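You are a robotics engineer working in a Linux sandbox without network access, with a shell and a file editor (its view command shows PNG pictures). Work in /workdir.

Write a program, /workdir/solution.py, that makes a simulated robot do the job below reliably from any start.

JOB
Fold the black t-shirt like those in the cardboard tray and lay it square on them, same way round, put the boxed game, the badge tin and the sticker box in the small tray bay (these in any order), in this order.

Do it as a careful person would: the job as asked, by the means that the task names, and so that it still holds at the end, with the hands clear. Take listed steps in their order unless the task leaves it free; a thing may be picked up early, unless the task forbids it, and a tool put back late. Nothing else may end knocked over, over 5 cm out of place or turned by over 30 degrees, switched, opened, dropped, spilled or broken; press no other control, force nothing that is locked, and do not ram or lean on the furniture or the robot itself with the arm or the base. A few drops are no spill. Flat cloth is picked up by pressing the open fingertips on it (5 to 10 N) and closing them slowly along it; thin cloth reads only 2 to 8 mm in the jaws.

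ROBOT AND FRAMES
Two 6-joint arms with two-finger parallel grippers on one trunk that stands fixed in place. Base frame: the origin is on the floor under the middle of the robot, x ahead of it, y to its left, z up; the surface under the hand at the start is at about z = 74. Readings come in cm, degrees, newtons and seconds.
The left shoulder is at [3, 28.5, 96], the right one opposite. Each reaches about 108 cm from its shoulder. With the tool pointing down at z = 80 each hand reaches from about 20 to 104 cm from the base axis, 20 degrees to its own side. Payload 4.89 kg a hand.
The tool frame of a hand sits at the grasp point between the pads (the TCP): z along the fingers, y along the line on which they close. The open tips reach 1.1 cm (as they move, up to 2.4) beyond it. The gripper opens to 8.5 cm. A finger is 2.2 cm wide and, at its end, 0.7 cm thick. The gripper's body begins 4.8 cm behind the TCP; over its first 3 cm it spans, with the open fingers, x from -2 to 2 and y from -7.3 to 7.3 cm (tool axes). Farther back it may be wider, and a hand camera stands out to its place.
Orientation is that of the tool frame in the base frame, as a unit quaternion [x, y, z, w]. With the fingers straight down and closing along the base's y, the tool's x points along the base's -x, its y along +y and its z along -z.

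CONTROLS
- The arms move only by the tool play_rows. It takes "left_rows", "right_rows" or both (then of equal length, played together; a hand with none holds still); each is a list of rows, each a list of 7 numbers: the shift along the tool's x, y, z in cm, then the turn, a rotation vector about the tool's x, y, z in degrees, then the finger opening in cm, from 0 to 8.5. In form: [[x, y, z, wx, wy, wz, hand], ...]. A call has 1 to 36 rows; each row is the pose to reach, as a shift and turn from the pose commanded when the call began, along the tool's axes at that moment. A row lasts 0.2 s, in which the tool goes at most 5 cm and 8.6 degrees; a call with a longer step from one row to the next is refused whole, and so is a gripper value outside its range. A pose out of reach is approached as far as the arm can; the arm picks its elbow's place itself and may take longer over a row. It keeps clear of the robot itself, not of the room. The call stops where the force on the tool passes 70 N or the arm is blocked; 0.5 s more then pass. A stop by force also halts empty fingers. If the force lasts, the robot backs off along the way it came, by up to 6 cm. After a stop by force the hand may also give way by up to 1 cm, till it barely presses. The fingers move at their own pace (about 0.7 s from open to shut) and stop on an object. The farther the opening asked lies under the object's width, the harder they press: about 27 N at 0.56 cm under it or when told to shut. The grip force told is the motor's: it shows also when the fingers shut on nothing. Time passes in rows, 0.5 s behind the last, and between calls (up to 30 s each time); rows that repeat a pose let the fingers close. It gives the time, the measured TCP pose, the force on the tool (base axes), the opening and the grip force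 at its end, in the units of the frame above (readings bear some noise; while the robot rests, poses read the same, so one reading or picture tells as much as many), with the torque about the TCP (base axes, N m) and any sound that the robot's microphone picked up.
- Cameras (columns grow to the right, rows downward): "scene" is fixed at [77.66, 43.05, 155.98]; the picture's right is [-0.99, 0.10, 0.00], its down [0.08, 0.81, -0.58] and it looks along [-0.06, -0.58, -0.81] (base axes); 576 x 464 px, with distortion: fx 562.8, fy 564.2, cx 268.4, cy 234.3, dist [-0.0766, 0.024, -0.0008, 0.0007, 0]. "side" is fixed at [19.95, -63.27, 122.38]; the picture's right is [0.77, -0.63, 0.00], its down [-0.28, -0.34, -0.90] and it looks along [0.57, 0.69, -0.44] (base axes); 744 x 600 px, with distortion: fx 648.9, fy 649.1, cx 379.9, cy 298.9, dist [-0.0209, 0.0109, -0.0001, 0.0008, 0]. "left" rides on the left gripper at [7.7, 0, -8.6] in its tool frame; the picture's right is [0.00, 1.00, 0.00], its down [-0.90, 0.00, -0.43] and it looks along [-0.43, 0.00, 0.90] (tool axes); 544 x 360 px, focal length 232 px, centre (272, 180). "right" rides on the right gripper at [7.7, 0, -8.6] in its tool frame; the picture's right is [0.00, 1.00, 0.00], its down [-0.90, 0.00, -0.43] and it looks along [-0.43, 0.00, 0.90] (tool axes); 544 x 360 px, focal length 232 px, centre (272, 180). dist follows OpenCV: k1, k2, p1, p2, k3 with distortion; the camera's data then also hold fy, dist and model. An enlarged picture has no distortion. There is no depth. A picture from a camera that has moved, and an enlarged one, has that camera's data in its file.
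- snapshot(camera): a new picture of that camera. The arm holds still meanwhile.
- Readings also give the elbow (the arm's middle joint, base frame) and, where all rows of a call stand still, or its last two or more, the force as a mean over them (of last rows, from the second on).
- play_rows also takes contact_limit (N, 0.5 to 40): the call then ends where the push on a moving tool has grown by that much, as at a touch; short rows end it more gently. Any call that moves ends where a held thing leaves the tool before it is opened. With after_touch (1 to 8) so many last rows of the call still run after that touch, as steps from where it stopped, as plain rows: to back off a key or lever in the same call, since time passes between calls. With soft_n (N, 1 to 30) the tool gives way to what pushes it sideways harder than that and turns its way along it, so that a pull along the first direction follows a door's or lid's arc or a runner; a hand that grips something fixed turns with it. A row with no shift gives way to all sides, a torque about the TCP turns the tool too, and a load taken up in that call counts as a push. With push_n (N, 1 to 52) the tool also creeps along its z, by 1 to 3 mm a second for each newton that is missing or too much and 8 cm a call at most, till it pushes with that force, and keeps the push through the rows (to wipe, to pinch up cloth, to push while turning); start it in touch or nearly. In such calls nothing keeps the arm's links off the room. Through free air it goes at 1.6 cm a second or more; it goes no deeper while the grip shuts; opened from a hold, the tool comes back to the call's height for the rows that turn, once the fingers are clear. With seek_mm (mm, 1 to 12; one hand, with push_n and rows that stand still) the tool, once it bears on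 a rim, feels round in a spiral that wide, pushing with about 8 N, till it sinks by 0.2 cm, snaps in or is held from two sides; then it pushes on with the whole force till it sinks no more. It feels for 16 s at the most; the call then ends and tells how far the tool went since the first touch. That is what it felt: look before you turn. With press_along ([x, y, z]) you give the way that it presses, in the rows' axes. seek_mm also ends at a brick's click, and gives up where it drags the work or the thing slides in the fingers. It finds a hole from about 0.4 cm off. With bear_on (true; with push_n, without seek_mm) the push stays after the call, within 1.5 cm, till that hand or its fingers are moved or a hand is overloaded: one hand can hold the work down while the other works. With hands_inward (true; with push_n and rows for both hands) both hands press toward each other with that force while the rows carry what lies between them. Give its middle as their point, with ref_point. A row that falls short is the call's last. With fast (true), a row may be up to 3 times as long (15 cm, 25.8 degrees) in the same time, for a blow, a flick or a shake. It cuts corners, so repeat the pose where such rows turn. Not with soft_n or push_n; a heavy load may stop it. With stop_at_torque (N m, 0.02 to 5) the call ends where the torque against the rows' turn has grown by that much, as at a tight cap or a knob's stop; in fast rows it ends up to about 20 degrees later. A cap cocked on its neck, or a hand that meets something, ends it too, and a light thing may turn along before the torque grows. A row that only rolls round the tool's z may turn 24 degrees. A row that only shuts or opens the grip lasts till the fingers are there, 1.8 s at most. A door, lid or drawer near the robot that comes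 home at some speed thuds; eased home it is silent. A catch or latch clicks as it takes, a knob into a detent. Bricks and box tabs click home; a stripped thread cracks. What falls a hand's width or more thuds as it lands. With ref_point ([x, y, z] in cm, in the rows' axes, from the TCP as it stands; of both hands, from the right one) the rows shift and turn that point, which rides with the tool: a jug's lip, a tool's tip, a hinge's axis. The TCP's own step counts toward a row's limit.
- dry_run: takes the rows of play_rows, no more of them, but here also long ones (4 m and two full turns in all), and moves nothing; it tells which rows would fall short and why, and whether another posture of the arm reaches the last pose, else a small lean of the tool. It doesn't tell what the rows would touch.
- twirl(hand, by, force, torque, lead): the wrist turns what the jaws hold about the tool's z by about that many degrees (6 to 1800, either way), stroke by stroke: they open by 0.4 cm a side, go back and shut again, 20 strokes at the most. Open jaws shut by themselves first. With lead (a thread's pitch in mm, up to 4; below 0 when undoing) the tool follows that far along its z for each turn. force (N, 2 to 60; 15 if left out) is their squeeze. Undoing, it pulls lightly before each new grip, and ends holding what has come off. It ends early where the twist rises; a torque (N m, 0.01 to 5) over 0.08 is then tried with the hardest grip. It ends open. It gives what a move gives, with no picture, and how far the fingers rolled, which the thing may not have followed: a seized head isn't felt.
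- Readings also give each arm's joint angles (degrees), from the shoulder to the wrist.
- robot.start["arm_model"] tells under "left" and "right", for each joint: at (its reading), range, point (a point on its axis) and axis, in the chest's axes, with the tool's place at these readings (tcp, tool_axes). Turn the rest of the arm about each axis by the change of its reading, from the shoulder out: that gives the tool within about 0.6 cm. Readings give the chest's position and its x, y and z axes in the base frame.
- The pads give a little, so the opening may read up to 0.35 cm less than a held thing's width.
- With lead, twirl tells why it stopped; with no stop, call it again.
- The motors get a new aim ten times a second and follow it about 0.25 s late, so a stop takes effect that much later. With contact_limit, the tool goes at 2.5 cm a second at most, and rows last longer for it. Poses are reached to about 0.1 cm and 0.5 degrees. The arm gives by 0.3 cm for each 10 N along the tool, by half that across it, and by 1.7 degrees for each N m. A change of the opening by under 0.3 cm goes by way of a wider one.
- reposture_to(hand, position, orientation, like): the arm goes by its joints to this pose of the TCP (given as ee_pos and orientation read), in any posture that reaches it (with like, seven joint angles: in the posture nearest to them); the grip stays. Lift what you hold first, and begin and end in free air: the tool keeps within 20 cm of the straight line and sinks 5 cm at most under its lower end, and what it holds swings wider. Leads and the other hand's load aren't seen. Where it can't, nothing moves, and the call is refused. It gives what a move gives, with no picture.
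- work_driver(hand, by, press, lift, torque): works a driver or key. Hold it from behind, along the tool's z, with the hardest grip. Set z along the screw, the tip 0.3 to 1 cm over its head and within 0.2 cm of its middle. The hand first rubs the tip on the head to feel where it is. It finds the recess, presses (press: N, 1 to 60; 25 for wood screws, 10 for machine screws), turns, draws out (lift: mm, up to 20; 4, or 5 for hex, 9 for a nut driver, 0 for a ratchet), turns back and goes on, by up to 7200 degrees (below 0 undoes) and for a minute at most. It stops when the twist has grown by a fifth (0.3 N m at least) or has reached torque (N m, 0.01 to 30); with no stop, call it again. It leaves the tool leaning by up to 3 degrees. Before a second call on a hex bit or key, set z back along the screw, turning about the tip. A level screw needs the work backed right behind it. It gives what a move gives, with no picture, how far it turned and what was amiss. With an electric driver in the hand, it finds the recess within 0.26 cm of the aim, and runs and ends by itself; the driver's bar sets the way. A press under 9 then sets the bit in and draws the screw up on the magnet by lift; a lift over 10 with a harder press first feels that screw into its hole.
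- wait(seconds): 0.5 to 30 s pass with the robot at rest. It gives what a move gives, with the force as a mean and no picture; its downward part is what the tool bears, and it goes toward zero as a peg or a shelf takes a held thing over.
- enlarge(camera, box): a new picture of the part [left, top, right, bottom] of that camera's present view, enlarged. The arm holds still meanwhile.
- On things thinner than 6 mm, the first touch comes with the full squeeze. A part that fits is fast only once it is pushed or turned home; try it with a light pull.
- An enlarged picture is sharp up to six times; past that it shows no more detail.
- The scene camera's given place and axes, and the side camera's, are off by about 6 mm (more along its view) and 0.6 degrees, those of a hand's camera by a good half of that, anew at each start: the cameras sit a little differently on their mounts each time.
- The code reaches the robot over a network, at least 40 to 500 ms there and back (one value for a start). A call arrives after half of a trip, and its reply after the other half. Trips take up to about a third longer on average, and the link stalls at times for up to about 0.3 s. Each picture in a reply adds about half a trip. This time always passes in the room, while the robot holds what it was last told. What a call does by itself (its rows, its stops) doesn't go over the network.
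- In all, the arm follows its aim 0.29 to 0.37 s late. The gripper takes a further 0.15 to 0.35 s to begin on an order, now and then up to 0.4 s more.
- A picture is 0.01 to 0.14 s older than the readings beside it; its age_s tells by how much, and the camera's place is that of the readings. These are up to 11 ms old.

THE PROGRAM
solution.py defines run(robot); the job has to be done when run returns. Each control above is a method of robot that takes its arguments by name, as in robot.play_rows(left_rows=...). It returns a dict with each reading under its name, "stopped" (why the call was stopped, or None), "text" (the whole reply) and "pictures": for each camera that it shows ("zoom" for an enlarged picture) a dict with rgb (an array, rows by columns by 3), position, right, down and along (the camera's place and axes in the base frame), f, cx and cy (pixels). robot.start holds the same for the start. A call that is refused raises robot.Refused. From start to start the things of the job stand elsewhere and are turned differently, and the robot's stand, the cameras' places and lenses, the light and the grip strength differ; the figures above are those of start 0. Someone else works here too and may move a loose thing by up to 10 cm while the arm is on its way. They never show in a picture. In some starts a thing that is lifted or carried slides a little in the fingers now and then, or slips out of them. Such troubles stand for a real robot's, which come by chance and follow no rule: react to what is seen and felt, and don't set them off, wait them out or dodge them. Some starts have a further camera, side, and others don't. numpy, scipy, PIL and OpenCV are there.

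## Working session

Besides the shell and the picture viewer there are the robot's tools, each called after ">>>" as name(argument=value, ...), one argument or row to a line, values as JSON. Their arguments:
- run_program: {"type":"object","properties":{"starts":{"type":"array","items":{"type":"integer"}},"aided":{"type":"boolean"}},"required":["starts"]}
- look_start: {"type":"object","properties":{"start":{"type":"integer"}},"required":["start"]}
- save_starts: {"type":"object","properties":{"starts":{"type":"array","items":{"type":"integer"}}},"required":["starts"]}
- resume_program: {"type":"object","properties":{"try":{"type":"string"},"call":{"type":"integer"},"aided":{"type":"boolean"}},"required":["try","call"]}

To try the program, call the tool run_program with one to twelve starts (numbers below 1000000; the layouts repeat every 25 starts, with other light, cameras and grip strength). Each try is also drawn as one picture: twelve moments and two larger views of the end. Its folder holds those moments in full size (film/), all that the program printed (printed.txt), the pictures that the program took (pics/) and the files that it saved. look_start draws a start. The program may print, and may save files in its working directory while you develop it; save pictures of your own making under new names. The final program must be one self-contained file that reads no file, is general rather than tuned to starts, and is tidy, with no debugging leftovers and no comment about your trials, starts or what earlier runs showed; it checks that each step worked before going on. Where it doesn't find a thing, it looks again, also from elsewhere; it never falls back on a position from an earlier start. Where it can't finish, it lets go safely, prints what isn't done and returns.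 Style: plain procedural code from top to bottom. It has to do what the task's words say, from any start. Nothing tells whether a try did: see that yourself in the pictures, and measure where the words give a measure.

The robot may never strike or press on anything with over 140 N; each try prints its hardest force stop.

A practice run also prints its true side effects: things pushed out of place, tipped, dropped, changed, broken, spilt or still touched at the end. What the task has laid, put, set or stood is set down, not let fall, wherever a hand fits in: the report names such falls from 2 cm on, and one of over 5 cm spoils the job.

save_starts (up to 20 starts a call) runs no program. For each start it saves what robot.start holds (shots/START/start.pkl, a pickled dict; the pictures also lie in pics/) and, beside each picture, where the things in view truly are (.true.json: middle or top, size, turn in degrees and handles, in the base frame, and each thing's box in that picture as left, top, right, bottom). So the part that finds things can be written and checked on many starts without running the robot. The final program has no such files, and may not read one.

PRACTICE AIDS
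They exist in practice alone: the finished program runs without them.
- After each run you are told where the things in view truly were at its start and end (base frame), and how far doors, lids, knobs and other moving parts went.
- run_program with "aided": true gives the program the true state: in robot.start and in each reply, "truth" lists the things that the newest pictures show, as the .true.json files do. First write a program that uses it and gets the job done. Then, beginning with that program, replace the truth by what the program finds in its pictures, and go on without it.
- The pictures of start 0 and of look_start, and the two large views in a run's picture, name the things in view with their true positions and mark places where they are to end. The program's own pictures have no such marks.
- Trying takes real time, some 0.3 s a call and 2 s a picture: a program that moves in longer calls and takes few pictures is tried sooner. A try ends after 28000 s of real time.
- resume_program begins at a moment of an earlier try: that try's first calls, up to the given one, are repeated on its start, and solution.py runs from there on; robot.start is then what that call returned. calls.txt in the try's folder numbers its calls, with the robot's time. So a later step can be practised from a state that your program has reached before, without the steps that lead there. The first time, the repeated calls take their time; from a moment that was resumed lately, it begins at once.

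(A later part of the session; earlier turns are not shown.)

>>> run_program(
  starts=[401,404,405,406,408,409,410,411,414,417,422,423],
  aided=true,
)

```text
start 401: the program ran to its end; ended at 293 s after 127 calls; force stops 0; side effects: none; picture: runs/023_start401/film.png
truly, at the start (base frame, cm): black t-shirt middle [43.8, -25.6, 77.2], its own corners (two of the hem, then the upper outer ends) [[35.9, -26.1, 74.1], [43.1, -25.1, 74.1], [48.7, -35.4, 74.1], [38.3, -17.9, 74.1]], the middle of its top edge [52.2, -27.7, 74.5], 20% lying open; boxed game middle [75.9, 14.8, 77.7], turned 145.0 degrees; small tray bay top [60.5, 3.4, 74.4], turned -93.0 degrees; badge tin middle [72.6, -8.8, 75.3], turned 176.0 degrees; sticker box middle [78.6, 7.2, 75.5], turned 27.0 degrees; care caddy middle [57.6, 37.0, 75.5], turned -90.0 degrees; air blower middle [40.0, 29.5, 79.1], turned -90.0 degrees; folded black t-shirt middle [39.2, 4.2, 77.5], turned -92.0 degrees; stall tray middle [45.5, 4.3, 75.4], turned -93.0 degrees; folded black t-shirt middle [40.2, 4.3, 75.4], turned -95.0 degrees; contact fluid bottle middle [40.0, 37.0, 77.5], turned -90.0 degrees; swab tube middle [33.0, 29.5, 77.8], turned -90.0 degrees; screen spray bottle middle [40.0, 44.5, 79.0], turned -90.0 degrees; care kit leaflet middle [93.9, 27.0, 87.3], turned -90.0 degrees; contact eraser middle [33.0, 37.0, 76.3], turned -90.0 degrees; green nozzle cap middle [29.7, 33.3, 74.9], turned 90.0 degrees
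truly, at the end (base frame, cm): black t-shirt middle [54.8, 4.8, 78.7], its own corners (two of the hem, then the upper outer ends) [[53.0, 16.3, 78.3], [49.4, -4.6, 77.6], [53.6, 9.3, 75.8], [51.3, 6.4, 79.4]], the middle of its top edge [53.0, 8.2, 74.6], 20% lying open; boxed game middle [75.9, 14.8, 77.7], turned 145.0 degrees; small tray bay top [60.7, 2.0, 74.4], turned -95.0 degrees; badge tin middle [72.6, -8.8, 75.3], turned 176.0 degrees; sticker box middle [78.6, 7.2, 75.5], turned 27.0 degrees; air blower middle [40.0, 29.5, 79.1], turned -90.0 degrees; contact fluid bottle middle [40.0, 37.0, 77.5], turned -90.0 degrees; swab tube middle [33.0, 29.5, 77.8], turned -90.0 degrees; screen spray bottle middle [40.0, 44.5, 79.0], turned -90.0 degrees; contact eraser middle [33.0, 37.0, 76.3], turned -90.0 degrees; key brush middle [33.0, 44.5, 77.8], turned -90.0 degrees; care caddy middle [57.6, 37.0, 75.5], turned -90.0 degrees; green nozzle cap middle [29.7, 33.3, 74.9], turned 90.0 degrees; blue cap middle [26.5, 29.5, 75.4], turned 90.0 degrees; purple cap middle [26.5, 37.0, 74.8], turned 90.0 degrees; yellow screw cap middle [26.5, 44.5, 74.8], turned 90.0 degrees
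Beginning the t-shirt again: forced drop
Beginning the t-shirt again: the t-shirt was not found
Stopped: the t-shirt was not found
Not done: the t-shirt folded and laid on the others; the boxed game put in the small bay; the sticker box put in the small bay; the badge tin put in the small bay

start 404: the program ran to its end; ended at 457 s after 206 calls; force stops 0; side effects: none; picture: runs/023_start404/film.png
truly, at the start (base frame, cm): black t-shirt middle [53.8, -15.6, 77.2], its own corners (two of the hem, then the upper outer ends) [[45.9, -16.1, 74.1], [53.1, -15.1, 74.1], [58.7, -25.4, 74.1], [48.3, -7.9, 74.1]], the middle of its top edge [62.2, -17.7, 74.5], 20% lying open; boxed game middle [87.3, 2.8, 77.7], turned -90.0 degrees; small tray bay top [74.4, 20.6, 74.4], turned -87.0 degrees; badge tin middle [86.3, 29.7, 75.3], turned 148.0 degrees; sticker box middle [77.9, -1.4, 75.5], turned -21.0 degrees; folded black t-shirt middle [53.1, 19.1, 77.5], turned -86.0 degrees; air blower middle [50.0, 39.5, 79.1], turned -90.0 degrees; stall tray middle [59.4, 19.9, 75.4], turned -87.0 degrees; folded black t-shirt middle [54.4, 19.8, 75.4], turned -89.0 degrees; care caddy middle [67.6, 47.0, 75.5], turned -90.0 degrees; contact fluid bottle middle [50.0, 47.0, 77.5], turned -90.0 degrees; swab tube middle [43.0, 39.5, 77.8], turned -90.0 degrees; screen spray bottle middle [50.0, 54.5, 79.0], turned -90.0 degrees; contact eraser middle [43.0, 47.0, 76.3], turned -90.0 degrees; green nozzle cap middle [39.7, 43.3, 74.9], turned 90.0 degrees; blue cap middle [36.5, 39.5, 75.4], turned 90.0 degrees
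truly, at the end (base frame, cm): black t-shirt middle [51.9, 19.0, 79.9], its own corners (two of the hem, then the upper outer ends) [[58.5, 28.1, 79.0], [59.5, 16.1, 79.9], [54.4, 20.7, 80.9], [54.8, 19.5, 79.0]], the middle of its top edge [63.0, 19.9, 78.7], 29% lying open; boxed game middle [87.3, 2.8, 77.7], turned -90.0 degrees; small tray bay top [74.4, 20.6, 74.4], turned -87.0 degrees; badge tin middle [86.3, 29.7, 75.3], turned 148.0 degrees; sticker box middle [77.9, -1.4, 75.5], turned -21.0 degrees; air blower middle [50.0, 39.5, 79.1], turned -90.0 degrees; contact fluid bottle middle [50.0, 47.0, 77.5], turned -90.0 degrees; screen spray bottle middle [50.0, 54.5, 79.0], turned -90.0 degrees; swab tube middle [43.0, 39.5, 77.8], turned -90.0 degrees; contact eraser middle [43.0, 47.0, 76.3], turned -90.0 degrees; care caddy middle [67.6, 47.0, 75.5], turned -90.0 degrees; green nozzle cap middle [39.7, 43.3, 74.9], turned 90.0 degrees; blue cap middle [36.5, 39.5, 75.4], turned 90.0 degrees; folded black t-shirt middle [53.1, 19.1, 77.5], turned -86.0 degrees; folded black t-shirt middle [54.3, 19.8, 75.4], turned -89.0 degrees; stall tray middle [59.4, 19.9, 75.4], turned -87.0 degrees
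Beginning the t-shirt again: forced
Stopped: it would not lie flat
Not done: the t-shirt folded and laid on the others; the boxed game put in the small bay; the sticker box put in the small bay; the badge tin put in the small bay

start 405: the program ran to its end; ended at 377 s after 166 calls; force stops 0; side effects: boxed game was let fall 4 cm into its place; badge tin was let fall 4 cm into its place; picture: runs/023_start405/film.png
truly, at the start (base frame, cm): black t-shirt middle [43.8, -25.6, 77.2], its own corners (two of the hem, then the upper outer ends) [[35.9, -26.1, 74.1], [43.1, -25.1, 74.1], [48.7, -35.4, 74.1], [38.3, -17.9, 74.1]], the middle of its top edge [52.2, -27.7, 74.5], 20% lying open; boxed game middle [73.5, 0.6, 77.7], turned 176.0 degrees; small tray bay top [59.1, 11.2, 74.4], turned -88.0 degrees; badge tin middle [71.0, 15.6, 75.3], turned -82.0 degrees; sticker box middle [71.9, -7.2, 75.5], turned 143.0 degrees; care caddy middle [57.6, 37.0, 75.5], turned -90.0 degrees; air blower middle [40.0, 29.5, 79.1], turned -90.0 degrees; contact fluid bottle middle [40.0, 37.0, 77.5], turned -90.0 degrees; screen spray bottle middle [40.0, 44.5, 79.0], turned -90.0 degrees; swab tube middle [33.0, 29.5, 77.8], turned -90.0 degrees; contact eraser middle [33.0, 37.0, 76.3], turned -90.0 degrees; stall tray middle [44.1, 10.7, 75.4], turned -88.0 degrees; folded black t-shirt middle [37.8, 10.1, 77.5], turned -87.0 degrees; key brush middle [33.0, 44.5, 77.8], turned -90.0 degrees
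truly, at the end (base frame, cm): black t-shirt middle [36.2, 10.6, 80.1], its own corners (two of the hem, then the upper outer ends) [[44.3, 20.7, 77.2], [43.7, 3.7, 79.3], [37.5, 8.4, 80.9], [40.1, 9.3, 79.9]], the middle of its top edge [47.3, 12.3, 78.7], 29% lying open; boxed game middle [60.4, 3.6, 78.1], turned 97.0 degrees; small tray bay top [59.1, 11.2, 74.4], turned -88.0 degrees; badge tin middle [58.6, 19.8, 75.7], turned -32.0 degrees; sticker box middle [58.9, 12.8, 75.9], turned 92.0 degrees; stall tray middle [44.1, 10.7, 75.4], turned -88.0 degrees; folded black t-shirt middle [37.8, 10.1, 77.5], turned -87.0 degrees; folded black t-shirt middle [38.9, 10.6, 75.4], turned -90.0 degrees; care kit leaflet middle [93.9, 27.0, 87.3], turned -90.0 degrees; care caddy middle [57.6, 37.0, 75.5], turned -90.0 degrees; air blower middle [40.0, 29.5, 79.1], turned -90.0 degrees

start 406: the program ran to its end; ended at 814 s after 311 calls; force stops 0; side effects: stall game was dropped, not set down; boxed game was let fall 9 cm into its place; picture: runs/023_start406/film.png
truly, at the start (base frame, cm): black t-shirt middle [43.8, -25.6, 77.2], its own corners (two of the hem, then the upper outer ends) [[35.9, -26.1, 74.1], [43.1, -25.1, 74.1], [48.7, -35.4, 74.1], [38.3, -17.9, 74.1]], the middle of its top edge [52.2, -27.7, 74.5], 20% lying open; boxed game middle [71.5, 14.4, 77.7], turned -86.0 degrees; small tray bay top [60.7, 5.6, 74.4], turned -97.0 degrees; badge tin middle [78.1, 13.2, 75.3], turned -74.0 degrees; sticker box middle [74.7, 4.3, 75.5], turned -170.0 degrees; care caddy middle [57.6, 37.0, 75.5], turned -90.0 degrees; care kit leaflet middle [93.9, 27.0, 87.3], turned -90.0 degrees; contact fluid bottle middle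 [40.0, 37.0, 77.5], turned -90.0 degrees; air blower middle [40.0, 29.5, 79.1], turned -90.0 degrees; screen spray bottle middle [40.0, 44.5, 79.0], turned -90.0 degrees; grey washing tub middle [86.6, -16.0, 78.2], turned -99.0 degrees; swab tube middle [33.0, 29.5, 77.8], turned -90.0 degrees; contact eraser middle [33.0, 37.0, 76.3], turned -90.0 degrees; key brush middle [33.0, 44.5, 77.8], turned -90.0 degrees
truly, at the end (base frame, cm): black t-shirt middle [38.2, 7.2, 80.1], its own corners (two of the hem, then the upper outer ends) [[48.3, 14.7, 78.7], [45.2, 0.9, 80.1], [40.8, 1.0, 80.9], [43.9, 9.8, 79.8]], the middle of its top edge [48.8, 5.7, 78.7], 28% lying open; boxed game middle [59.8, 15.2, 78.4], turned -10.0 degrees; small tray bay top [60.7, 5.6, 74.4], turned -97.0 degrees; badge tin middle [60.7, 8.6, 75.7], turned 174.0 degrees; sticker box middle [59.4, -1.6, 75.9], turned 176.0 degrees; stall tray middle [45.8, 7.4, 75.4], turned -97.0 degrees; folded black t-shirt middle [39.4, 7.7, 77.5], turned -96.0 degrees; folded black t-shirt middle [40.5, 7.4, 75.4], turned -98.0 degrees
Beginning the t-shirt again: forced drop

start 408: the program ran to its end; ended at 355 s after 138 calls; force stops 0; side effects: stall game was dropped, not set down; boxed game was let fall 9 cm into its place; sticker box was let fall 2 cm into its place; picture: runs/023_start408/film.png
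truly, at the start (base frame, cm): black t-shirt middle [43.8, -25.6, 77.2], its own corners (two of the hem, then the upper outer ends) [[35.9, -26.1, 74.1], [43.1, -25.1, 74.1], [48.7, -35.4, 74.1], [38.3, -17.9, 74.1]], the middle of its top edge [52.2, -27.7, 74.5], 20% lying open; boxed game middle [75.5, 3.6, 77.7], turned -136.0 degrees; small tray bay top [58.4, 5.6, 74.4], turned -91.0 degrees; badge tin middle [77.6, 24.2, 75.3], turned 77.0 degrees; sticker box middle [69.2, 19.5, 75.5], turned 72.0 degrees; air blower middle [40.0, 29.5, 79.1], turned -90.0 degrees; care caddy middle [57.6, 37.0, 75.5], turned -90.0 degrees; swab tube middle [33.0, 29.5, 77.8], turned -90.0 degrees; contact fluid bottle middle [40.0, 37.0, 77.5], turned -90.0 degrees; folded black t-shirt middle [37.1, 5.4, 77.5], turned -89.0 degrees; stall tray middle [43.4, 5.8, 75.4], turned -91.0 degrees; folded black t-shirt middle [38.1, 5.7, 75.4], turned -92.0 degrees; screen spray bottle middle [40.0, 44.5, 79.0], turned -90.0 degrees; contact eraser middle [33.0, 37.0, 76.3], turned -90.0 degrees; green nozzle cap middle [29.7, 33.3, 74.9], turned 90.0 degrees; blue cap middle [26.5, 29.5, 75.4], turned 90.0 degrees
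truly, at the end (base frame, cm): black t-shirt middle [35.5, 5.8, 79.9], its own corners (two of the hem, then the upper outer ends) [[46.2, 15.3, 78.0], [43.1, -0.3, 79.4], [40.8, 1.1, 80.8], [38.9, 1.7, 79.0]], the middle of its top edge [46.5, 7.0, 78.7], 29% lying open; boxed game middle [58.1, 13.8, 78.1], turned -91.0 degrees; small tray bay top [58.4, 5.6, 74.4], turned -91.0 degrees; badge tin middle [57.9, -2.5, 75.7], turned -167.0 degrees; sticker box middle [61.3, 4.7, 75.9], turned 84.0 degrees; stall tray middle [43.4, 5.8, 75.4], turned -91.0 degrees; folded black t-shirt middle [37.0, 5.4, 77.5], turned -89.0 degrees; folded black t-shirt middle [38.0, 5.7, 75.4], turned -92.0 degrees

start 409: the program ran to its end; ended at 914 s after 357 calls; force stops 0; side effects: stall tin was dropped, not set down; badge tin was let fall 8 cm into its place; picture: runs/023_start409/film.png
truly, at the start (base frame, cm): black t-shirt middle [43.2, -27.4, 77.2], its own corners (two of the hem, then the upper outer ends) [[51.1, -26.9, 74.1], [43.9, -27.9, 74.1], [38.3, -17.6, 74.1], [48.7, -35.1, 74.1]], the middle of its top edge [34.8, -25.3, 74.5], 20% lying open; boxed game middle [70.1, 15.9, 77.7], turned -45.0 degrees; small tray bay top [58.7, 11.5, 74.4], turned -88.0 degrees; badge tin middle [78.6, 7.3, 75.3], turned 134.0 degrees; sticker box middle [74.0, -1.2, 75.5], turned -130.0 degrees; care caddy middle [57.6, 37.0, 75.5], turned -90.0 degrees; air blower middle [40.0, 29.5, 79.1], turned -90.0 degrees; contact fluid bottle middle [40.0, 37.0, 77.5], turned -90.0 degrees; screen spray bottle middle [40.0, 44.5, 79.0], turned -90.0 degrees; swab tube middle [33.0, 29.5, 77.8], turned -90.0 degrees; contact eraser middle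 [33.0, 37.0, 76.3], turned -90.0 degrees; stall tray middle [43.7, 10.9, 75.4], turned -88.0 degrees; key brush middle [33.0, 44.5, 77.8], turned -90.0 degrees; care kit leaflet middle [93.9, 27.0, 87.3], turned -90.0 degrees; folded black t-shirt middle [37.4, 10.2, 77.5], turned -86.0 degrees; folded black t-shirt middle [38.6, 10.8, 75.4], turned -89.0 degrees
truly, at the end (base frame, cm): black t-shirt middle [36.4, 10.1, 80.0], its own corners (two of the hem, then the upper outer ends) [[44.5, 18.5, 79.4], [40.9, 3.9, 79.5], [41.5, 13.6, 80.2], [42.7, 8.2, 79.4]], the middle of its top edge [48.8, 11.6, 78.5], 29% lying open; boxed game middle [58.9, 17.7, 75.6], turned -178.0 degrees; small tray bay top [58.7, 10.9, 74.4], turned -88.0 degrees; badge tin middle [60.1, 8.7, 76.8], turned 91.0 degrees; sticker box middle [59.4, 1.8, 75.9], turned -88.0 degrees; care kit leaflet middle [93.9, 27.0, 87.3], turned -90.0 degrees; stall tray middle [43.8, 10.4, 75.4], turned -88.0 degrees
Beginning the t-shirt again: forced drop
Beginning the t-shirt again: it slipped out of the fingers
Not done: the badge tin put in the small bay

start 410: the program ran to its end; ended at 349 s after 146 calls; force stops 0; side effects: none; picture: runs/023_start410/film.png
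truly, at the start (base frame, cm): black t-shirt middle [43.2, -37.4, 77.2], its own corners (two of the hem, then the upper outer ends) [[51.1, -36.9, 74.1], [43.9, -37.9, 74.1], [38.3, -27.6, 74.1], [48.7, -45.1, 74.1]], the middle of its top edge [34.8, -35.3, 74.5], 20% lying open; boxed game middle [79.7, -0.9, 77.7], turned -74.0 degrees; small tray bay top [60.9, -0.8, 74.4], turned -85.0 degrees; badge tin middle [73.2, -2.0, 75.3], turned -100.0 degrees; sticker box middle [74.5, 11.6, 75.5], turned -10.0 degrees; air blower middle [40.0, 19.5, 79.1], turned -90.0 degrees; care caddy middle [57.6, 27.0, 75.5], turned -90.0 degrees; contact fluid bottle middle [40.0, 27.0, 77.5], turned -90.0 degrees; folded black t-shirt middle [39.7, -3.2, 77.5], turned -83.0 degrees; screen spray bottle middle [40.0, 34.5, 79.0], turned -90.0 degrees; stall tray middle [45.9, -2.2, 75.4], turned -85.0 degrees; swab tube middle [33.0, 19.5, 77.8], turned -90.0 degrees; folded black t-shirt middle [40.9, -2.3, 75.4], turned -86.0 degrees; contact eraser middle [33.0, 27.0, 76.3], turned -90.0 degrees; key brush middle [33.0, 34.5, 77.8], turned -90.0 degrees; green nozzle cap middle [29.7, 23.3, 74.9], turned 90.0 degrees
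truly, at the end (base frame, cm): black t-shirt middle [47.1, -30.8, 76.1], its own corners (two of the hem, then the upper outer ends) [[27.7, -27.7, 74.2], [47.7, -28.5, 74.7], [51.8, -29.2, 74.7], [41.6, -32.1, 74.1]], the middle of its top edge [38.6, -26.7, 76.0], 23% lying open; boxed game middle [79.7, -0.9, 77.7], turned -74.0 degrees; small tray bay top [60.9, -0.8, 74.4], turned -85.0 degrees; badge tin middle [73.2, -2.0, 75.3], turned -100.0 degrees; sticker box middle [74.5, 11.6, 75.5], turned -10.0 degrees; folded black t-shirt middle [39.7, -3.2, 77.5], turned -83.0 degrees; folded black t-shirt middle [40.9, -2.3, 75.4], turned -86.0 degrees
Beginning the t-shirt again: forced drop
Stopped: the arm did not get there
Not done: the t-shirt folded and laid on the others; the boxed game put in the small bay; the sticker box put in the small bay; the badge tin put in the small bay

start 411: the program ran to its end; ended at 831 s after 375 calls; force stops 0; side effects: stall game was dropped, not set down; stall tin was dropped, not set down; boxed game was let fall 9 cm into its place; badge tin was let fall 9 cm into its place; sticker box was let fall 3 cm into its place; picture: runs/023_start411/film.png
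truly, at the start (base frame, cm): black t-shirt middle [43.2, -32.4, 77.2], its own corners (two of the hem, then the upper outer ends) [[51.1, -31.9, 74.1], [43.9, -32.9, 74.1], [38.3, -22.6, 74.1], [48.7, -40.1, 74.1]], the middle of its top edge [34.8, -30.3, 74.5], 20% lying open; boxed game middle [76.1, 21.6, 77.7], turned -77.0 degrees; small tray bay top [59.2, 1.7, 74.4], turned -93.0 degrees; badge tin middle [72.0, 9.0, 75.3], turned -85.0 degrees; sticker box middle [70.2, -2.6, 75.5], turned -102.0 degrees; air blower middle [40.0, 24.5, 79.1], turned -90.0 degrees; contact fluid bottle middle [40.0, 32.0, 77.5], turned -90.0 degrees; care caddy middle [57.6, 32.0, 75.5], turned -90.0 degrees; swab tube middle [33.0, 24.5, 77.8], turned -90.0 degrees; screen spray bottle middle [40.0, 39.5, 79.0], turned -90.0 degrees; contact eraser middle [33.0, 32.0, 76.3], turned -90.0 degrees; key brush middle [33.0, 39.5, 77.8], turned -90.0 degrees; green nozzle cap middle [29.7, 28.3, 74.9], turned 90.0 degrees; folded black t-shirt middle [37.9, 2.4, 77.5], turned -92.0 degrees; stall tray middle [44.2, 2.5, 75.4], turned -93.0 degrees; grey washing tub middle [87.5, -23.1, 78.2], turned -94.0 degrees
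truly, at the end (base frame, cm): black t-shirt middle [36.5, 2.7, 79.9], its own corners (two of the hem, then the upper outer ends) [[43.0, 9.0, 79.4], [43.4, -2.0, 79.8], [41.2, -2.3, 80.3], [42.0, 4.8, 79.1]], the middle of its top edge [48.7, 2.8, 78.7], 28% lying open; boxed game middle [59.4, 12.9, 77.3], turned -93.0 degrees; small tray bay top [59.2, 1.7, 74.4], turned -93.0 degrees; badge tin middle [68.5, 7.6, 75.3], turned -34.0 degrees; sticker box middle [61.1, -6.3, 77.0], turned -161.0 degrees; stall tray middle [44.2, 2.5, 75.4], turned -93.0 degrees; folded black t-shirt middle [37.9, 2.4, 77.5], turned -92.0 degrees; folded black t-shirt middle [38.9, 2.5, 75.4], turned -95.0 degrees
Beginning the t-shirt again: forced drop
Beginning the t-shirt again: the arm did not get there
Not done: the boxed game put in the small bay; the badge tin put in the small bay

start 414: the program ran to its end; ended at 413 s after 195 calls; force stops 0; side effects: care hood was pushed out of place; stall tin was dropped, not set down; badge tin was let fall 8 cm into its place; picture: runs/023_start414/film.png
truly, at the start (base frame, cm): black t-shirt middle [43.2, -27.4, 77.2], its own corners (two of the hem, then the upper outer ends) [[51.1, -26.9, 74.1], [43.9, -27.9, 74.1], [38.3, -17.6, 74.1], [48.7, -35.1, 74.1]], the middle of its top edge [34.8, -25.3, 74.5], 20% lying open; boxed game middle [69.4, -10.8, 77.7], turned -36.0 degrees; small tray bay top [59.8, 10.1, 74.4], turned -88.0 degrees; badge tin middle [77.2, 17.0, 75.3], turned -84.0 degrees; sticker box middle [72.8, 6.4, 75.5], turned 120.0 degrees; care kit leaflet middle [93.9, 27.0, 87.3], turned -90.0 degrees; care caddy middle [57.6, 37.0, 75.5], turned -90.0 degrees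; air blower middle [40.0, 29.5, 79.1], turned -90.0 degrees; contact fluid bottle middle [40.0, 37.0, 77.5], turned -90.0 degrees; screen spray bottle middle [40.0, 44.5, 79.0], turned -90.0 degrees; grey washing tub middle [87.5, -21.4, 78.2], turned -96.0 degrees; stall tray middle [44.8, 9.6, 75.4], turned -88.0 degrees; swab tube middle [33.0, 29.5, 77.8], turned -90.0 degrees
truly, at the end (base frame, cm): black t-shirt middle [38.3, 14.9, 80.0], its own corners (two of the hem, then the upper outer ends) [[49.5, 21.2, 79.7], [42.7, 10.2, 80.5], [39.4, 9.4, 80.3], [43.2, 13.8, 80.4]], the middle of its top edge [48.6, 13.1, 78.7], 27% lying open; boxed game middle [59.4, 4.8, 75.6], turned -10.0 degrees; small tray bay top [60.9, 10.9, 74.4], turned -99.0 degrees; badge tin middle [62.4, 19.3, 75.7], turned -163.0 degrees; sticker box middle [68.8, 10.0, 76.6], turned -12.0 degrees; stall tray middle [46.1, 13.2, 75.4], turned -99.0 degrees; folded black t-shirt middle [39.8, 14.0, 77.5], turned -98.0 degrees; folded black t-shirt middle [40.8, 13.6, 75.4], turned -101.0 degrees; care kit leaflet middle [93.9, 27.0, 87.3], turned -90.0 degrees
Not done: the sticker box put in the small bay

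start 417: the program ran to its end; ended at 365 s after 131 calls; force stops 0; side effects: none; picture: runs/023_start417/film.png
truly, at the start (base frame, cm): black t-shirt middle [43.8, -30.6, 77.2], its own corners (two of the hem, then the upper outer ends) [[35.9, -31.1, 74.1], [43.1, -30.1, 74.1], [48.7, -40.4, 74.1], [38.3, -22.9, 74.1]], the middle of its top edge [52.2, -32.7, 74.5], 20% lying open; boxed game middle [73.3, -0.9, 77.7], turned -134.0 degrees; small tray bay top [59.0, 3.0, 74.4], turned -88.0 degrees; badge tin middle [70.9, -14.9, 75.3], turned -139.0 degrees; sticker box middle [77.2, 13.2, 75.5], turned -39.0 degrees; care caddy middle [57.6, 32.0, 75.5], turned -90.0 degrees; folded black t-shirt middle [37.7, 1.8, 77.5], turned -87.0 degrees; stall tray middle [44.0, 2.5, 75.4], turned -88.0 degrees; air blower middle [40.0, 24.5, 79.1], turned -90.0 degrees; folded black t-shirt middle [38.9, 2.4, 75.4], turned -89.0 degrees; care kit leaflet middle [93.9, 22.0, 87.3], turned -90.0 degrees; swab tube middle [33.0, 24.5, 77.8], turned -90.0 degrees; screen spray bottle middle [40.0, 39.5, 79.0], turned -90.0 degrees
truly, at the end (base frame, cm): black t-shirt middle [36.0, 2.1, 80.0], its own corners (two of the hem, then the upper outer ends) [[41.7, 8.3, 80.2], [44.6, -7.6, 78.3], [42.6, 4.1, 80.9], [41.3, 5.1, 80.6]], the middle of its top edge [46.7, 4.3, 78.7], 29% lying open; boxed game middle [73.3, -0.9, 77.7], turned -134.0 degrees; small tray bay top [59.0, 3.0, 74.4], turned -88.0 degrees; badge tin middle [70.9, -14.9, 75.3], turned -139.0 degrees; sticker box middle [77.2, 13.2, 75.5], turned -39.0 degrees; air blower middle [40.0, 24.5, 79.1], turned -90.0 degrees; contact fluid bottle middle [40.0, 32.0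, 77.5], turned -90.0 degrees; swab tube middle [33.0, 24.5, 77.8], turned -90.0 degrees; screen spray bottle middle [40.0, 39.5, 79.0], turned -90.0 degrees; contact eraser middle [33.0, 32.0, 76.3], turned -90.0 degrees; key brush middle [33.0, 39.5, 77.8], turned -90.0 degrees; care caddy middle [57.6, 32.0, 75.5], turned -90.0 degrees; green nozzle cap middle [29.7, 28.3, 74.9], turned 90.0 degrees; blue cap middle [26.5, 24.5, 75.4], turned 90.0 degrees; purple cap middle [26.5, 32.0, 74.8], turned 90.0 degrees; yellow screw cap middle [26.5, 39.5, 74.8], turned 90.0 degrees
Stopped: forced
Not done: the t-shirt folded and laid on the others; the boxed game put in the small bay; the sticker box put in the small bay; the badge tin put in the small bay

start 422: the program ran to its end; ended at 305 s after 133 calls; force stops 0; side effects: stall pack was dropped, not set down; boxed game was let fall 4 cm into its place; sticker box was let fall 8 cm into its place; picture: runs/023_start422/film.png
truly, at the start (base frame, cm): black t-shirt middle [48.2, -22.4, 77.2], its own corners (two of the hem, then the upper outer ends) [[56.1, -21.9, 74.1], [48.9, -22.9, 74.1], [43.3, -12.6, 74.1], [53.7, -30.1, 74.1]], the middle of its top edge [39.8, -20.3, 74.5], 20% lying open; boxed game middle [76.9, 9.3, 77.7], turned -119.0 degrees; small tray bay top [65.3, 12.5, 74.4], turned -90.0 degrees; badge tin middle [78.9, 24.9, 75.3], turned -5.0 degrees; sticker box middle [79.0, 0.1, 75.5], turned -38.0 degrees; folded black t-shirt middle [44.0, 12.0, 77.5], turned -89.0 degrees; air blower middle [45.0, 34.5, 79.1], turned -90.0 degrees; folded black t-shirt middle [45.0, 12.4, 75.4], turned -91.0 degrees; stall tray middle [50.3, 12.5, 75.4], turned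 -90.0 degrees; swab tube middle [38.0, 34.5, 77.8], turned -90.0 degrees; contact fluid bottle middle [45.0, 42.0, 77.5], turned -90.0 degrees; care caddy middle [62.6, 42.0, 75.5], turned -90.0 degrees; contact eraser middle [38.0, 42.0, 76.3], turned -90.0 degrees; blue cap middle [31.5, 34.5, 75.4], turned 90.0 degrees; green nozzle cap middle [34.7, 38.3, 74.9], turned 90.0 degrees; screen spray bottle middle [45.0, 49.5, 79.0], turned -90.0 degrees
truly, at the end (base frame, cm): black t-shirt middle [42.8, 11.8, 79.9], its own corners (two of the hem, then the upper outer ends) [[49.0, 18.9, 79.2], [49.3, 7.5, 79.8], [48.9, 5.9, 79.9], [48.7, 12.9, 79.7]], the middle of its top edge [55.8, 12.4, 78.6], 31% lying open; boxed game middle [65.4, 5.9, 78.1], turned -170.0 degrees; small tray bay top [65.3, 12.5, 74.4], turned -90.0 degrees; badge tin middle [67.5, 13.2, 76.8], turned 158.0 degrees; sticker box middle [66.9, 19.5, 75.9], turned -86.0 degrees; grey washing tub middle [97.6, -8.7, 78.2], turned -90.0 degrees; stall tray middle [50.3, 12.5, 75.4], turned -90.0 degrees; care kit leaflet middle [98.9, 32.0, 87.3], turned -90.0 degrees
Not done: the badge tin put in the small bay

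start 423: the program ran to its end; ended at 422 s after 174 calls; force stops 0; side effects: boxed game was let fall 4 cm into its place; picture: runs/023_start423/film.png
truly, at the start (base frame, cm): black t-shirt middle [48.2, -37.4, 77.2], its own corners (two of the hem, then the upper outer ends) [[56.1, -36.9, 74.1], [48.9, -37.9, 74.1], [43.3, -27.6, 74.1], [53.7, -45.1, 74.1]], the middle of its top edge [39.8, -35.3, 74.5], 20% lying open; boxed game middle [78.2, 13.1, 77.7], turned -176.0 degrees; small tray bay top [64.7, -1.3, 74.4], turned -88.0 degrees; badge tin middle [76.9, -9.4, 75.3], turned -40.0 degrees; sticker box middle [73.1, -23.5, 75.5], turned 11.0 degrees; care caddy middle [62.6, 27.0, 75.5], turned -90.0 degrees; air blower middle [45.0, 19.5, 79.1], turned -90.0 degrees; contact fluid bottle middle [45.0, 27.0, 77.5], turned -90.0 degrees; screen spray bottle middle [45.0, 34.5, 79.0], turned -90.0 degrees; swab tube middle [38.0, 19.5, 77.8], turned -90.0 degrees; contact eraser middle [38.0, 27.0, 76.3], turned -90.0 degrees; stall tray middle [49.7, -1.9, 75.4], turned -88.0 degrees; key brush middle [38.0, 34.5, 77.8], turned -90.0 degrees; folded black t-shirt middle [43.4, -2.7, 77.5], turned -86.0 degrees; care kit leaflet middle [98.9, 17.0, 87.3], turned -90.0 degrees; folded black t-shirt middle [44.7, -2.0, 75.4], turned -89.0 degrees
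truly, at the end (base frame, cm): black t-shirt middle [42.6, -2.9, 80.1], its own corners (two of the hem, then the upper outer ends) [[51.0, 3.1, 78.7], [48.8, -9.2, 79.5], [44.4, -7.2, 80.8], [47.6, -4.1, 80.4]], the middle of its top edge [54.4, -3.4, 78.7], 29% lying open; boxed game middle [67.6, 7.8, 78.1], turned 104.0 degrees; small tray bay top [64.1, -1.2, 74.4], turned -88.0 degrees; badge tin middle [66.6, -8.0, 75.7], turned -68.0 degrees; sticker box middle [64.7, 1.4, 77.0], turned 12.0 degrees; air blower middle [45.0, 19.5, 79.1], turned -90.0 degrees; contact fluid bottle middle [45.0, 27.0, 77.5], turned -90.0 degrees; screen spray bottle middle [45.0, 34.5, 79.0], turned -90.0 degrees; swab tube middle [38.0, 19.5, 77.8], turned -90.0 degrees; contact eraser middle [38.0, 27.0, 76.3], turned -90.0 degrees; key brush middle [38.0, 34.5, 77.8], turned -90.0 degrees; care caddy middle [62.6, 27.0, 75.5], turned -90.0 degrees; blue cap middle [31.5, 19.5, 75.4], turned 90.0 degrees; purple cap middle [31.5, 27.0, 74.8], turned 90.0 degrees; stall tray middle [49.1, -1.7, 75.4], turned -88.0 degrees; folded black t-shirt middle [42.8, -2.4, 77.5], turned -87.0 degrees
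```

```bash
cd /workdir && cat dev/l.sh && dev/l.sh 023 '^(TROUBLE|packet|end |lay |spread|flat|VAR 1 )' 130 | cut -c1-150 | head -170
```

```text
#!/bin/bash
# l.sh run pattern [width]
for d in /workdir/runs/$1_start*; do echo "== ${d##*start}"; grep -E "$2" $d/log.txt | sed 's/real=[0-9]* //; s/np.float64//g; s/; the commanded pose.*//' | cut -c1-${3:-200}; done
== 401
spread [37.77, -17.28] [48.73, -35.47] [51.6, -15.5] 121.07 0.0 0.0
lay [33.26, -22.19] [59.74, -17.49] 26.9 [24.5, -32.5, 0.0] -100.06
flat [25.42, -33.68, 1.75] 43.3 0.22 15.4 1399.69 -1.8
packet [37.71, -32.87, 4.58] 22.84 17.7 388.06
VAR 1 packet
TROUBLE forced drop
TROUBLE the t-shirt was not found
TROUBLE the t-shirt was not found
== 404
spread [47.27, -6.79] [58.23, -25.21] [55.4, -7.12] 120.76 0.0 0.0
lay [42.02, -8.72] [68.61, -8.0] 26.6 [33.0, -25.12, 0.0] -91.55
flat [33.16, -25.43, 0.59] 43.77 0.18 15.5 1402.44 0.68
packet [45.58, -24.93, 4.17] 21.86 18.6 386.56
VAR 1 unsquare
end [52.43, 19.52, 4.48] [52.38, 19.3, 8.01] 22.3 19.91 1.19 97.25 [-3.41, -0.43]
TROUBLE forced
TROUBLE not down
TROUBLE not down
TROUBLE not down
TROUBLE not down
TROUBLE not down
TROUBLE not down
TROUBLE not down
TROUBLE not down
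TROUBLE not down
TROUBLE not down
TROUBLE not down
TROUBLE not down
TROUBLE not down
TROUBLE not down
TROUBLE it would not lie flat
== 405
spread [37.02, -17.79] [47.98, -36.21] [51.1, -15.38] 120.76 0.0 0.0
lay [30.81, -22.73] [57.74, -18.23] 27.3 [24.25, -32.38, 0.0] -99.48
flat [26.7, -35.38, 1.42] 43.08 0.18 15.4 1389.94 -0.03
packet [38.51, -36.06, 2.68] 21.68 17.68 368.62
VAR 1 no
end [36.94, 9.59, 3.09] [36.86, 10.72, 7.04] 22.54 19.82 7.5 91.62 [-3.0, 2.44]
== 406
spread [37.52, -17.54] [48.23, -35.46] [51.6, -14.75] 120.86 0.0 0.0
lay [33.37, -21.49] [59.74, -17.28] 26.7 [22.5, -36.75, -3.0] -102.07
flat [26.78, -39.34, -1.75] 42.12 0.19 14.6 1310.5 1.4
packet [38.79, -40.13, -3.2] 20.96 16.88 340.69
VAR 1 packet1
TROUBLE forced drop
spread [34.4, -20.3] [54.6, -28.2] [51.6, -14.75] 158.63 12.0 0.0
spread [64.61, -24.97] [38.39, -47.28] [51.6, -14.75] 40.39 0.0 0.0
spread [35.17, -17.44] [70.58, -45.81] [51.6, -14.75] 141.29 0.0 0.0
spread [61.19, -17.81] [31.56, -47.19] [51.6, -14.75] 44.77 0.0 12.0
lay [37.86, -14.76] [63.66, -14.5] 25.8 [22.5, -36.75, -3.0] -93.57
flat [23.09, -37.53, -2.54] 43.22 0.25 15.4 1351.69 -0.86
packet [35.45, -37.7, -3.58] 21.36 18.85 384.75
end [38.95, 7.72, -5.44] [38.4, 7.71, -5.19] 22.4 20.19 0.0 97.19 [-3.53, -0.33]
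== 408
spread [37.02, -17.78] [47.98, -35.97] [50.3, -15.25] 121.07 0.0 0.0
lay [30.88, -22.41] [57.8, -18.48] 27.2 [19.75, -39.25, -3.0] -101.31
flat [20.23, -42.92, -0.05] 43.28 0.39 15.2 1369.56 -0.37
packet [32.04, -43.81, -0.87] 21.44 18.82 382.5
VAR 1 no
end [36.1, 5.17, 0.35] [35.97, 6.32, 1.17] 22.3 20.19 8.25 89.06 [-3.45, 2.47]
== 409
spread [38.51, -17.8] [49.24, -36.2] [51.5, -15.0] 120.26 0.0 0.0
lay [61.09, -14.72] [37.9, -17.85] 23.41 [25.25, -32.0, 0.0] 82.34
flat [26.48, -34.88, 4.13] 43.45 0.16 14.9 1359.44 -4.24
packet [38.64, -34.49, 8.15] 22.14 18.87 395.81
VAR 1 packet
TROUBLE forced drop
spread [35.99, -26.64] [55.01, -28.36] [51.5, -15.0] 174.81 12.0 0.0
TROUBLE it slipped out of the fingers
spread [33.02, -17.81] [58.73, -34.19] [51.5, -15.0] 147.5 0.0 0.0
spread [44.87, -22.74] [71.13, -46.01] [51.5, -15.0] 138.46 0.0 0.0
spread [33.95, -18.9] [69.55, -45.6] [51.5, -15.0] 143.13 0.0 0.0
spread [60.75, -28.32] [32.0, -47.18] [51.5, -15.0] 33.26 0.0 12.0
spread [37.26, -12.61] [67.74, -46.39] [51.5, -15.0] 132.08 0.0 0.0
spread [61.43, -17.3] [31.07, -46.95] [51.5, -15.0] 44.33 0.0 15.0
lay [38.49, -15.49] [64.86, -14.24] 26.4 [25.25, -32.0, 0.0] -92.71
flat [27.35, -33.45, 1.75] 42.21 0.26 15.5 1377.19 -0.15
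packet [39.6, -33.49, 1.3] 22.88 18.38 403.19
end [37.12, 9.72, 3.38] [37.27, 10.62, 4.76] 23.84 19.5 1.5 97.75 [-2.0, 1.37]
== 410
spread [38.76, -27.54] [49.49, -45.71] [51.5, -24.75] 120.56 0.0 0.0
lay [61.06, -24.47] [40.22, -27.23] 21.02 [23.25, -41.75, 6.0] 88.44
flat [24.81, -44.06, 7.9] 43.4 0.34 13.1 1288.94 0.76
lay [66.49, -26.97] [68.26, -48.79] 21.9 [23.25, -41.75, 6.0] 1.36
flat [23.89, -41.34, 5.55] 43.82 0.32 13.8 1286.38 -3.39
packet [35.53, -39.34, 6.72] 21.66 20.06 415.69
VAR 1 packet1
TROUBLE forced drop
spread [37.19, -24.16] [55.56, -38.09] [51.5, -24.75] 142.8 0.0 0.0
spread [51.47, -39.15] [65.78, -56.1] [51.5, -24.75] 130.17 9.0 0.0
TROUBLE the arm did not get there
== 411
spread [38.5, -22.55] [49.0, -40.7] [51.4, -19.62] 120.04 0.0 0.0
lay [66.13, -22.52] [39.53, -23.02] 26.6 [24.0, -36.62, 3.0] 91.92
flat [25.31, -37.82, 4.85] 43.28 0.2 15.3 1352.62 -1.05
packet [37.28, -36.8, 5.02] 21.44 16.62 345.0
VAR 1 packet1
TROUBLE forced drop
spread [33.19, -26.4] [55.31, -32.6] [51.4, -19.62] 164.36 12.0 0.0
TROUBLE the arm did not get there
spread [39.98, -22.76] [68.77, -17.99] [51.4, -19.62] -170.61 12.0 0.0
spread [63.58, -29.44] [34.92, -52.31] [51.4, -19.62] 38.6 12.0 3.0
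spread [35.2, -23.91] [70.8, -50.84] [51.4, -19.62] 142.89 0.0 0.0
spread [62.66, -22.53] [31.59, -51.97] [51.4, -19.62] 43.45 0.0 12.0
lay [37.68, -20.25] [62.08, -19.94] 24.4 [24.0, -36.62, 3.0] -87.73
flat [26.22, -39.91, 5.93] 41.68 0.18 14.2 1292.25 -0.04
packet [38.19, -38.94, 6.82] 23.06 17.95 399.38
end [37.37, 2.32, -2.05] [37.23, 2.32, -0.47] 23.12 18.6 0.0 93.88 [-2.3, 0.09]
== 414
spread [38.01, -17.54] [48.74, -35.71] [49.2, -20.75] 120.56 0.0 0.0
lay [63.43, -24.02] [36.74, -24.75] 26.7 [22.5, -36.75, -3.0] 85.44
flat [22.92, -37.13, -1.94] 43.92 0.23 15.0 1361.75 -0.63
packet [34.46, -37.66, -3.86] 20.94 19.05 373.69
VAR 1 no
end [37.65, 8.94, 3.53] [36.84, 9.28, 4.5] 21.44 19.89 0.81 88.06 [-4.87, 1.18]
== 417
spread [36.78, -22.28] [47.97, -40.72] [51.1, -22.0] 121.26 0.0 0.0
lay [36.7, -23.45] [63.57, -22.19] 26.9 [22.25, -39.0, 3.0] -89.68
spread [34.04, -22.72] [40.96, -57.78] [51.1, -22.0] 101.16 0.0 0.0
lay [38.33, -21.75] [64.93, -22.46] 26.61 [22.25, -39.0, 3.0] -85.47
spread [32.95, -22.49] [37.8, -58.01] [51.1, -22.0] 97.77 0.0 0.0
lay [38.93, -20.49] [64.22, -22.99] 25.41 [23.25, -39.0, 3.0] -81.35
flat [22.97, -41.43, 4.55] 43.4 0.22 14.3 1319.25 -1.28
packet [34.88, -41.34, 6.43] 22.12 17.95 382.12
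VAR 1 unsquare
end [36.84, 1.74, 3.08] [37.23, 1.84, 3.08] 22.28 20.48 0.38 91.0 [-2.23, 1.13]
TROUBLE forced
== 422
spread [43.74, -11.55] [54.26, -29.95] [53.5, -8.62] 119.74 0.0 0.0
lay [70.46, -10.75] [43.87, -10.0] 26.6 [29.25, -26.62, 0.0] 91.62
flat [30.25, -26.68, -0.59] 43.02 0.43 15.1 1321.0 -6.63
packet [42.45, -25.63, 0.9] 23.16 18.02 383.69
VAR 1 no
end [43.58, 12.48, 1.19] [44.44, 12.45, 4.56] 24.96 20.64 4.0 86.81 [-2.87, -1.12]
== 423
spread [43.74, -27.3] [54.26, -45.7] [51.5, -28.5] 119.74 0.0 0.0
lay [66.95, -32.02] [40.36, -31.68] 26.6 [25.25, -46.5, 9.0] 99.73
flat [26.78, -47.98, 10.11] 43.43 0.3 14.8 1333.94 0.97
packet [38.74, -45.27, 9.76] 21.38 18.35 376.0
VAR 1 no
end [43.29, -2.61, 3.9] [44.09, -3.31, 3.98] 22.98 20.18 1.88 96.69 [-2.71, 0.05]
```

```bash
cd /workdir && cat dev/ends.sh && dev/ends.sh 023 '^end' 6 310 && ls view
```

```text
#!/bin/bash
# ends.sh run 'regex' cols w : rectified view of the last look before each log line that matches
cd /workdir; a=()
for d in runs/$1_start*; do for k in $(awk "/^PIC.*look_with/{k=\$2} /$2/{print k}" $d/log.txt | uniq); do a+=("${d#runs/}/d$(printf %02d $k)_*"); done; done
python3 dev/plan.py ${3:-6} ${4:-310} "${a[@]}"
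a.png
b.png
e9.png
e9b.png
f9.png
o1.png
out.png
s0.png
s23.png
s4.png
strips.png
```

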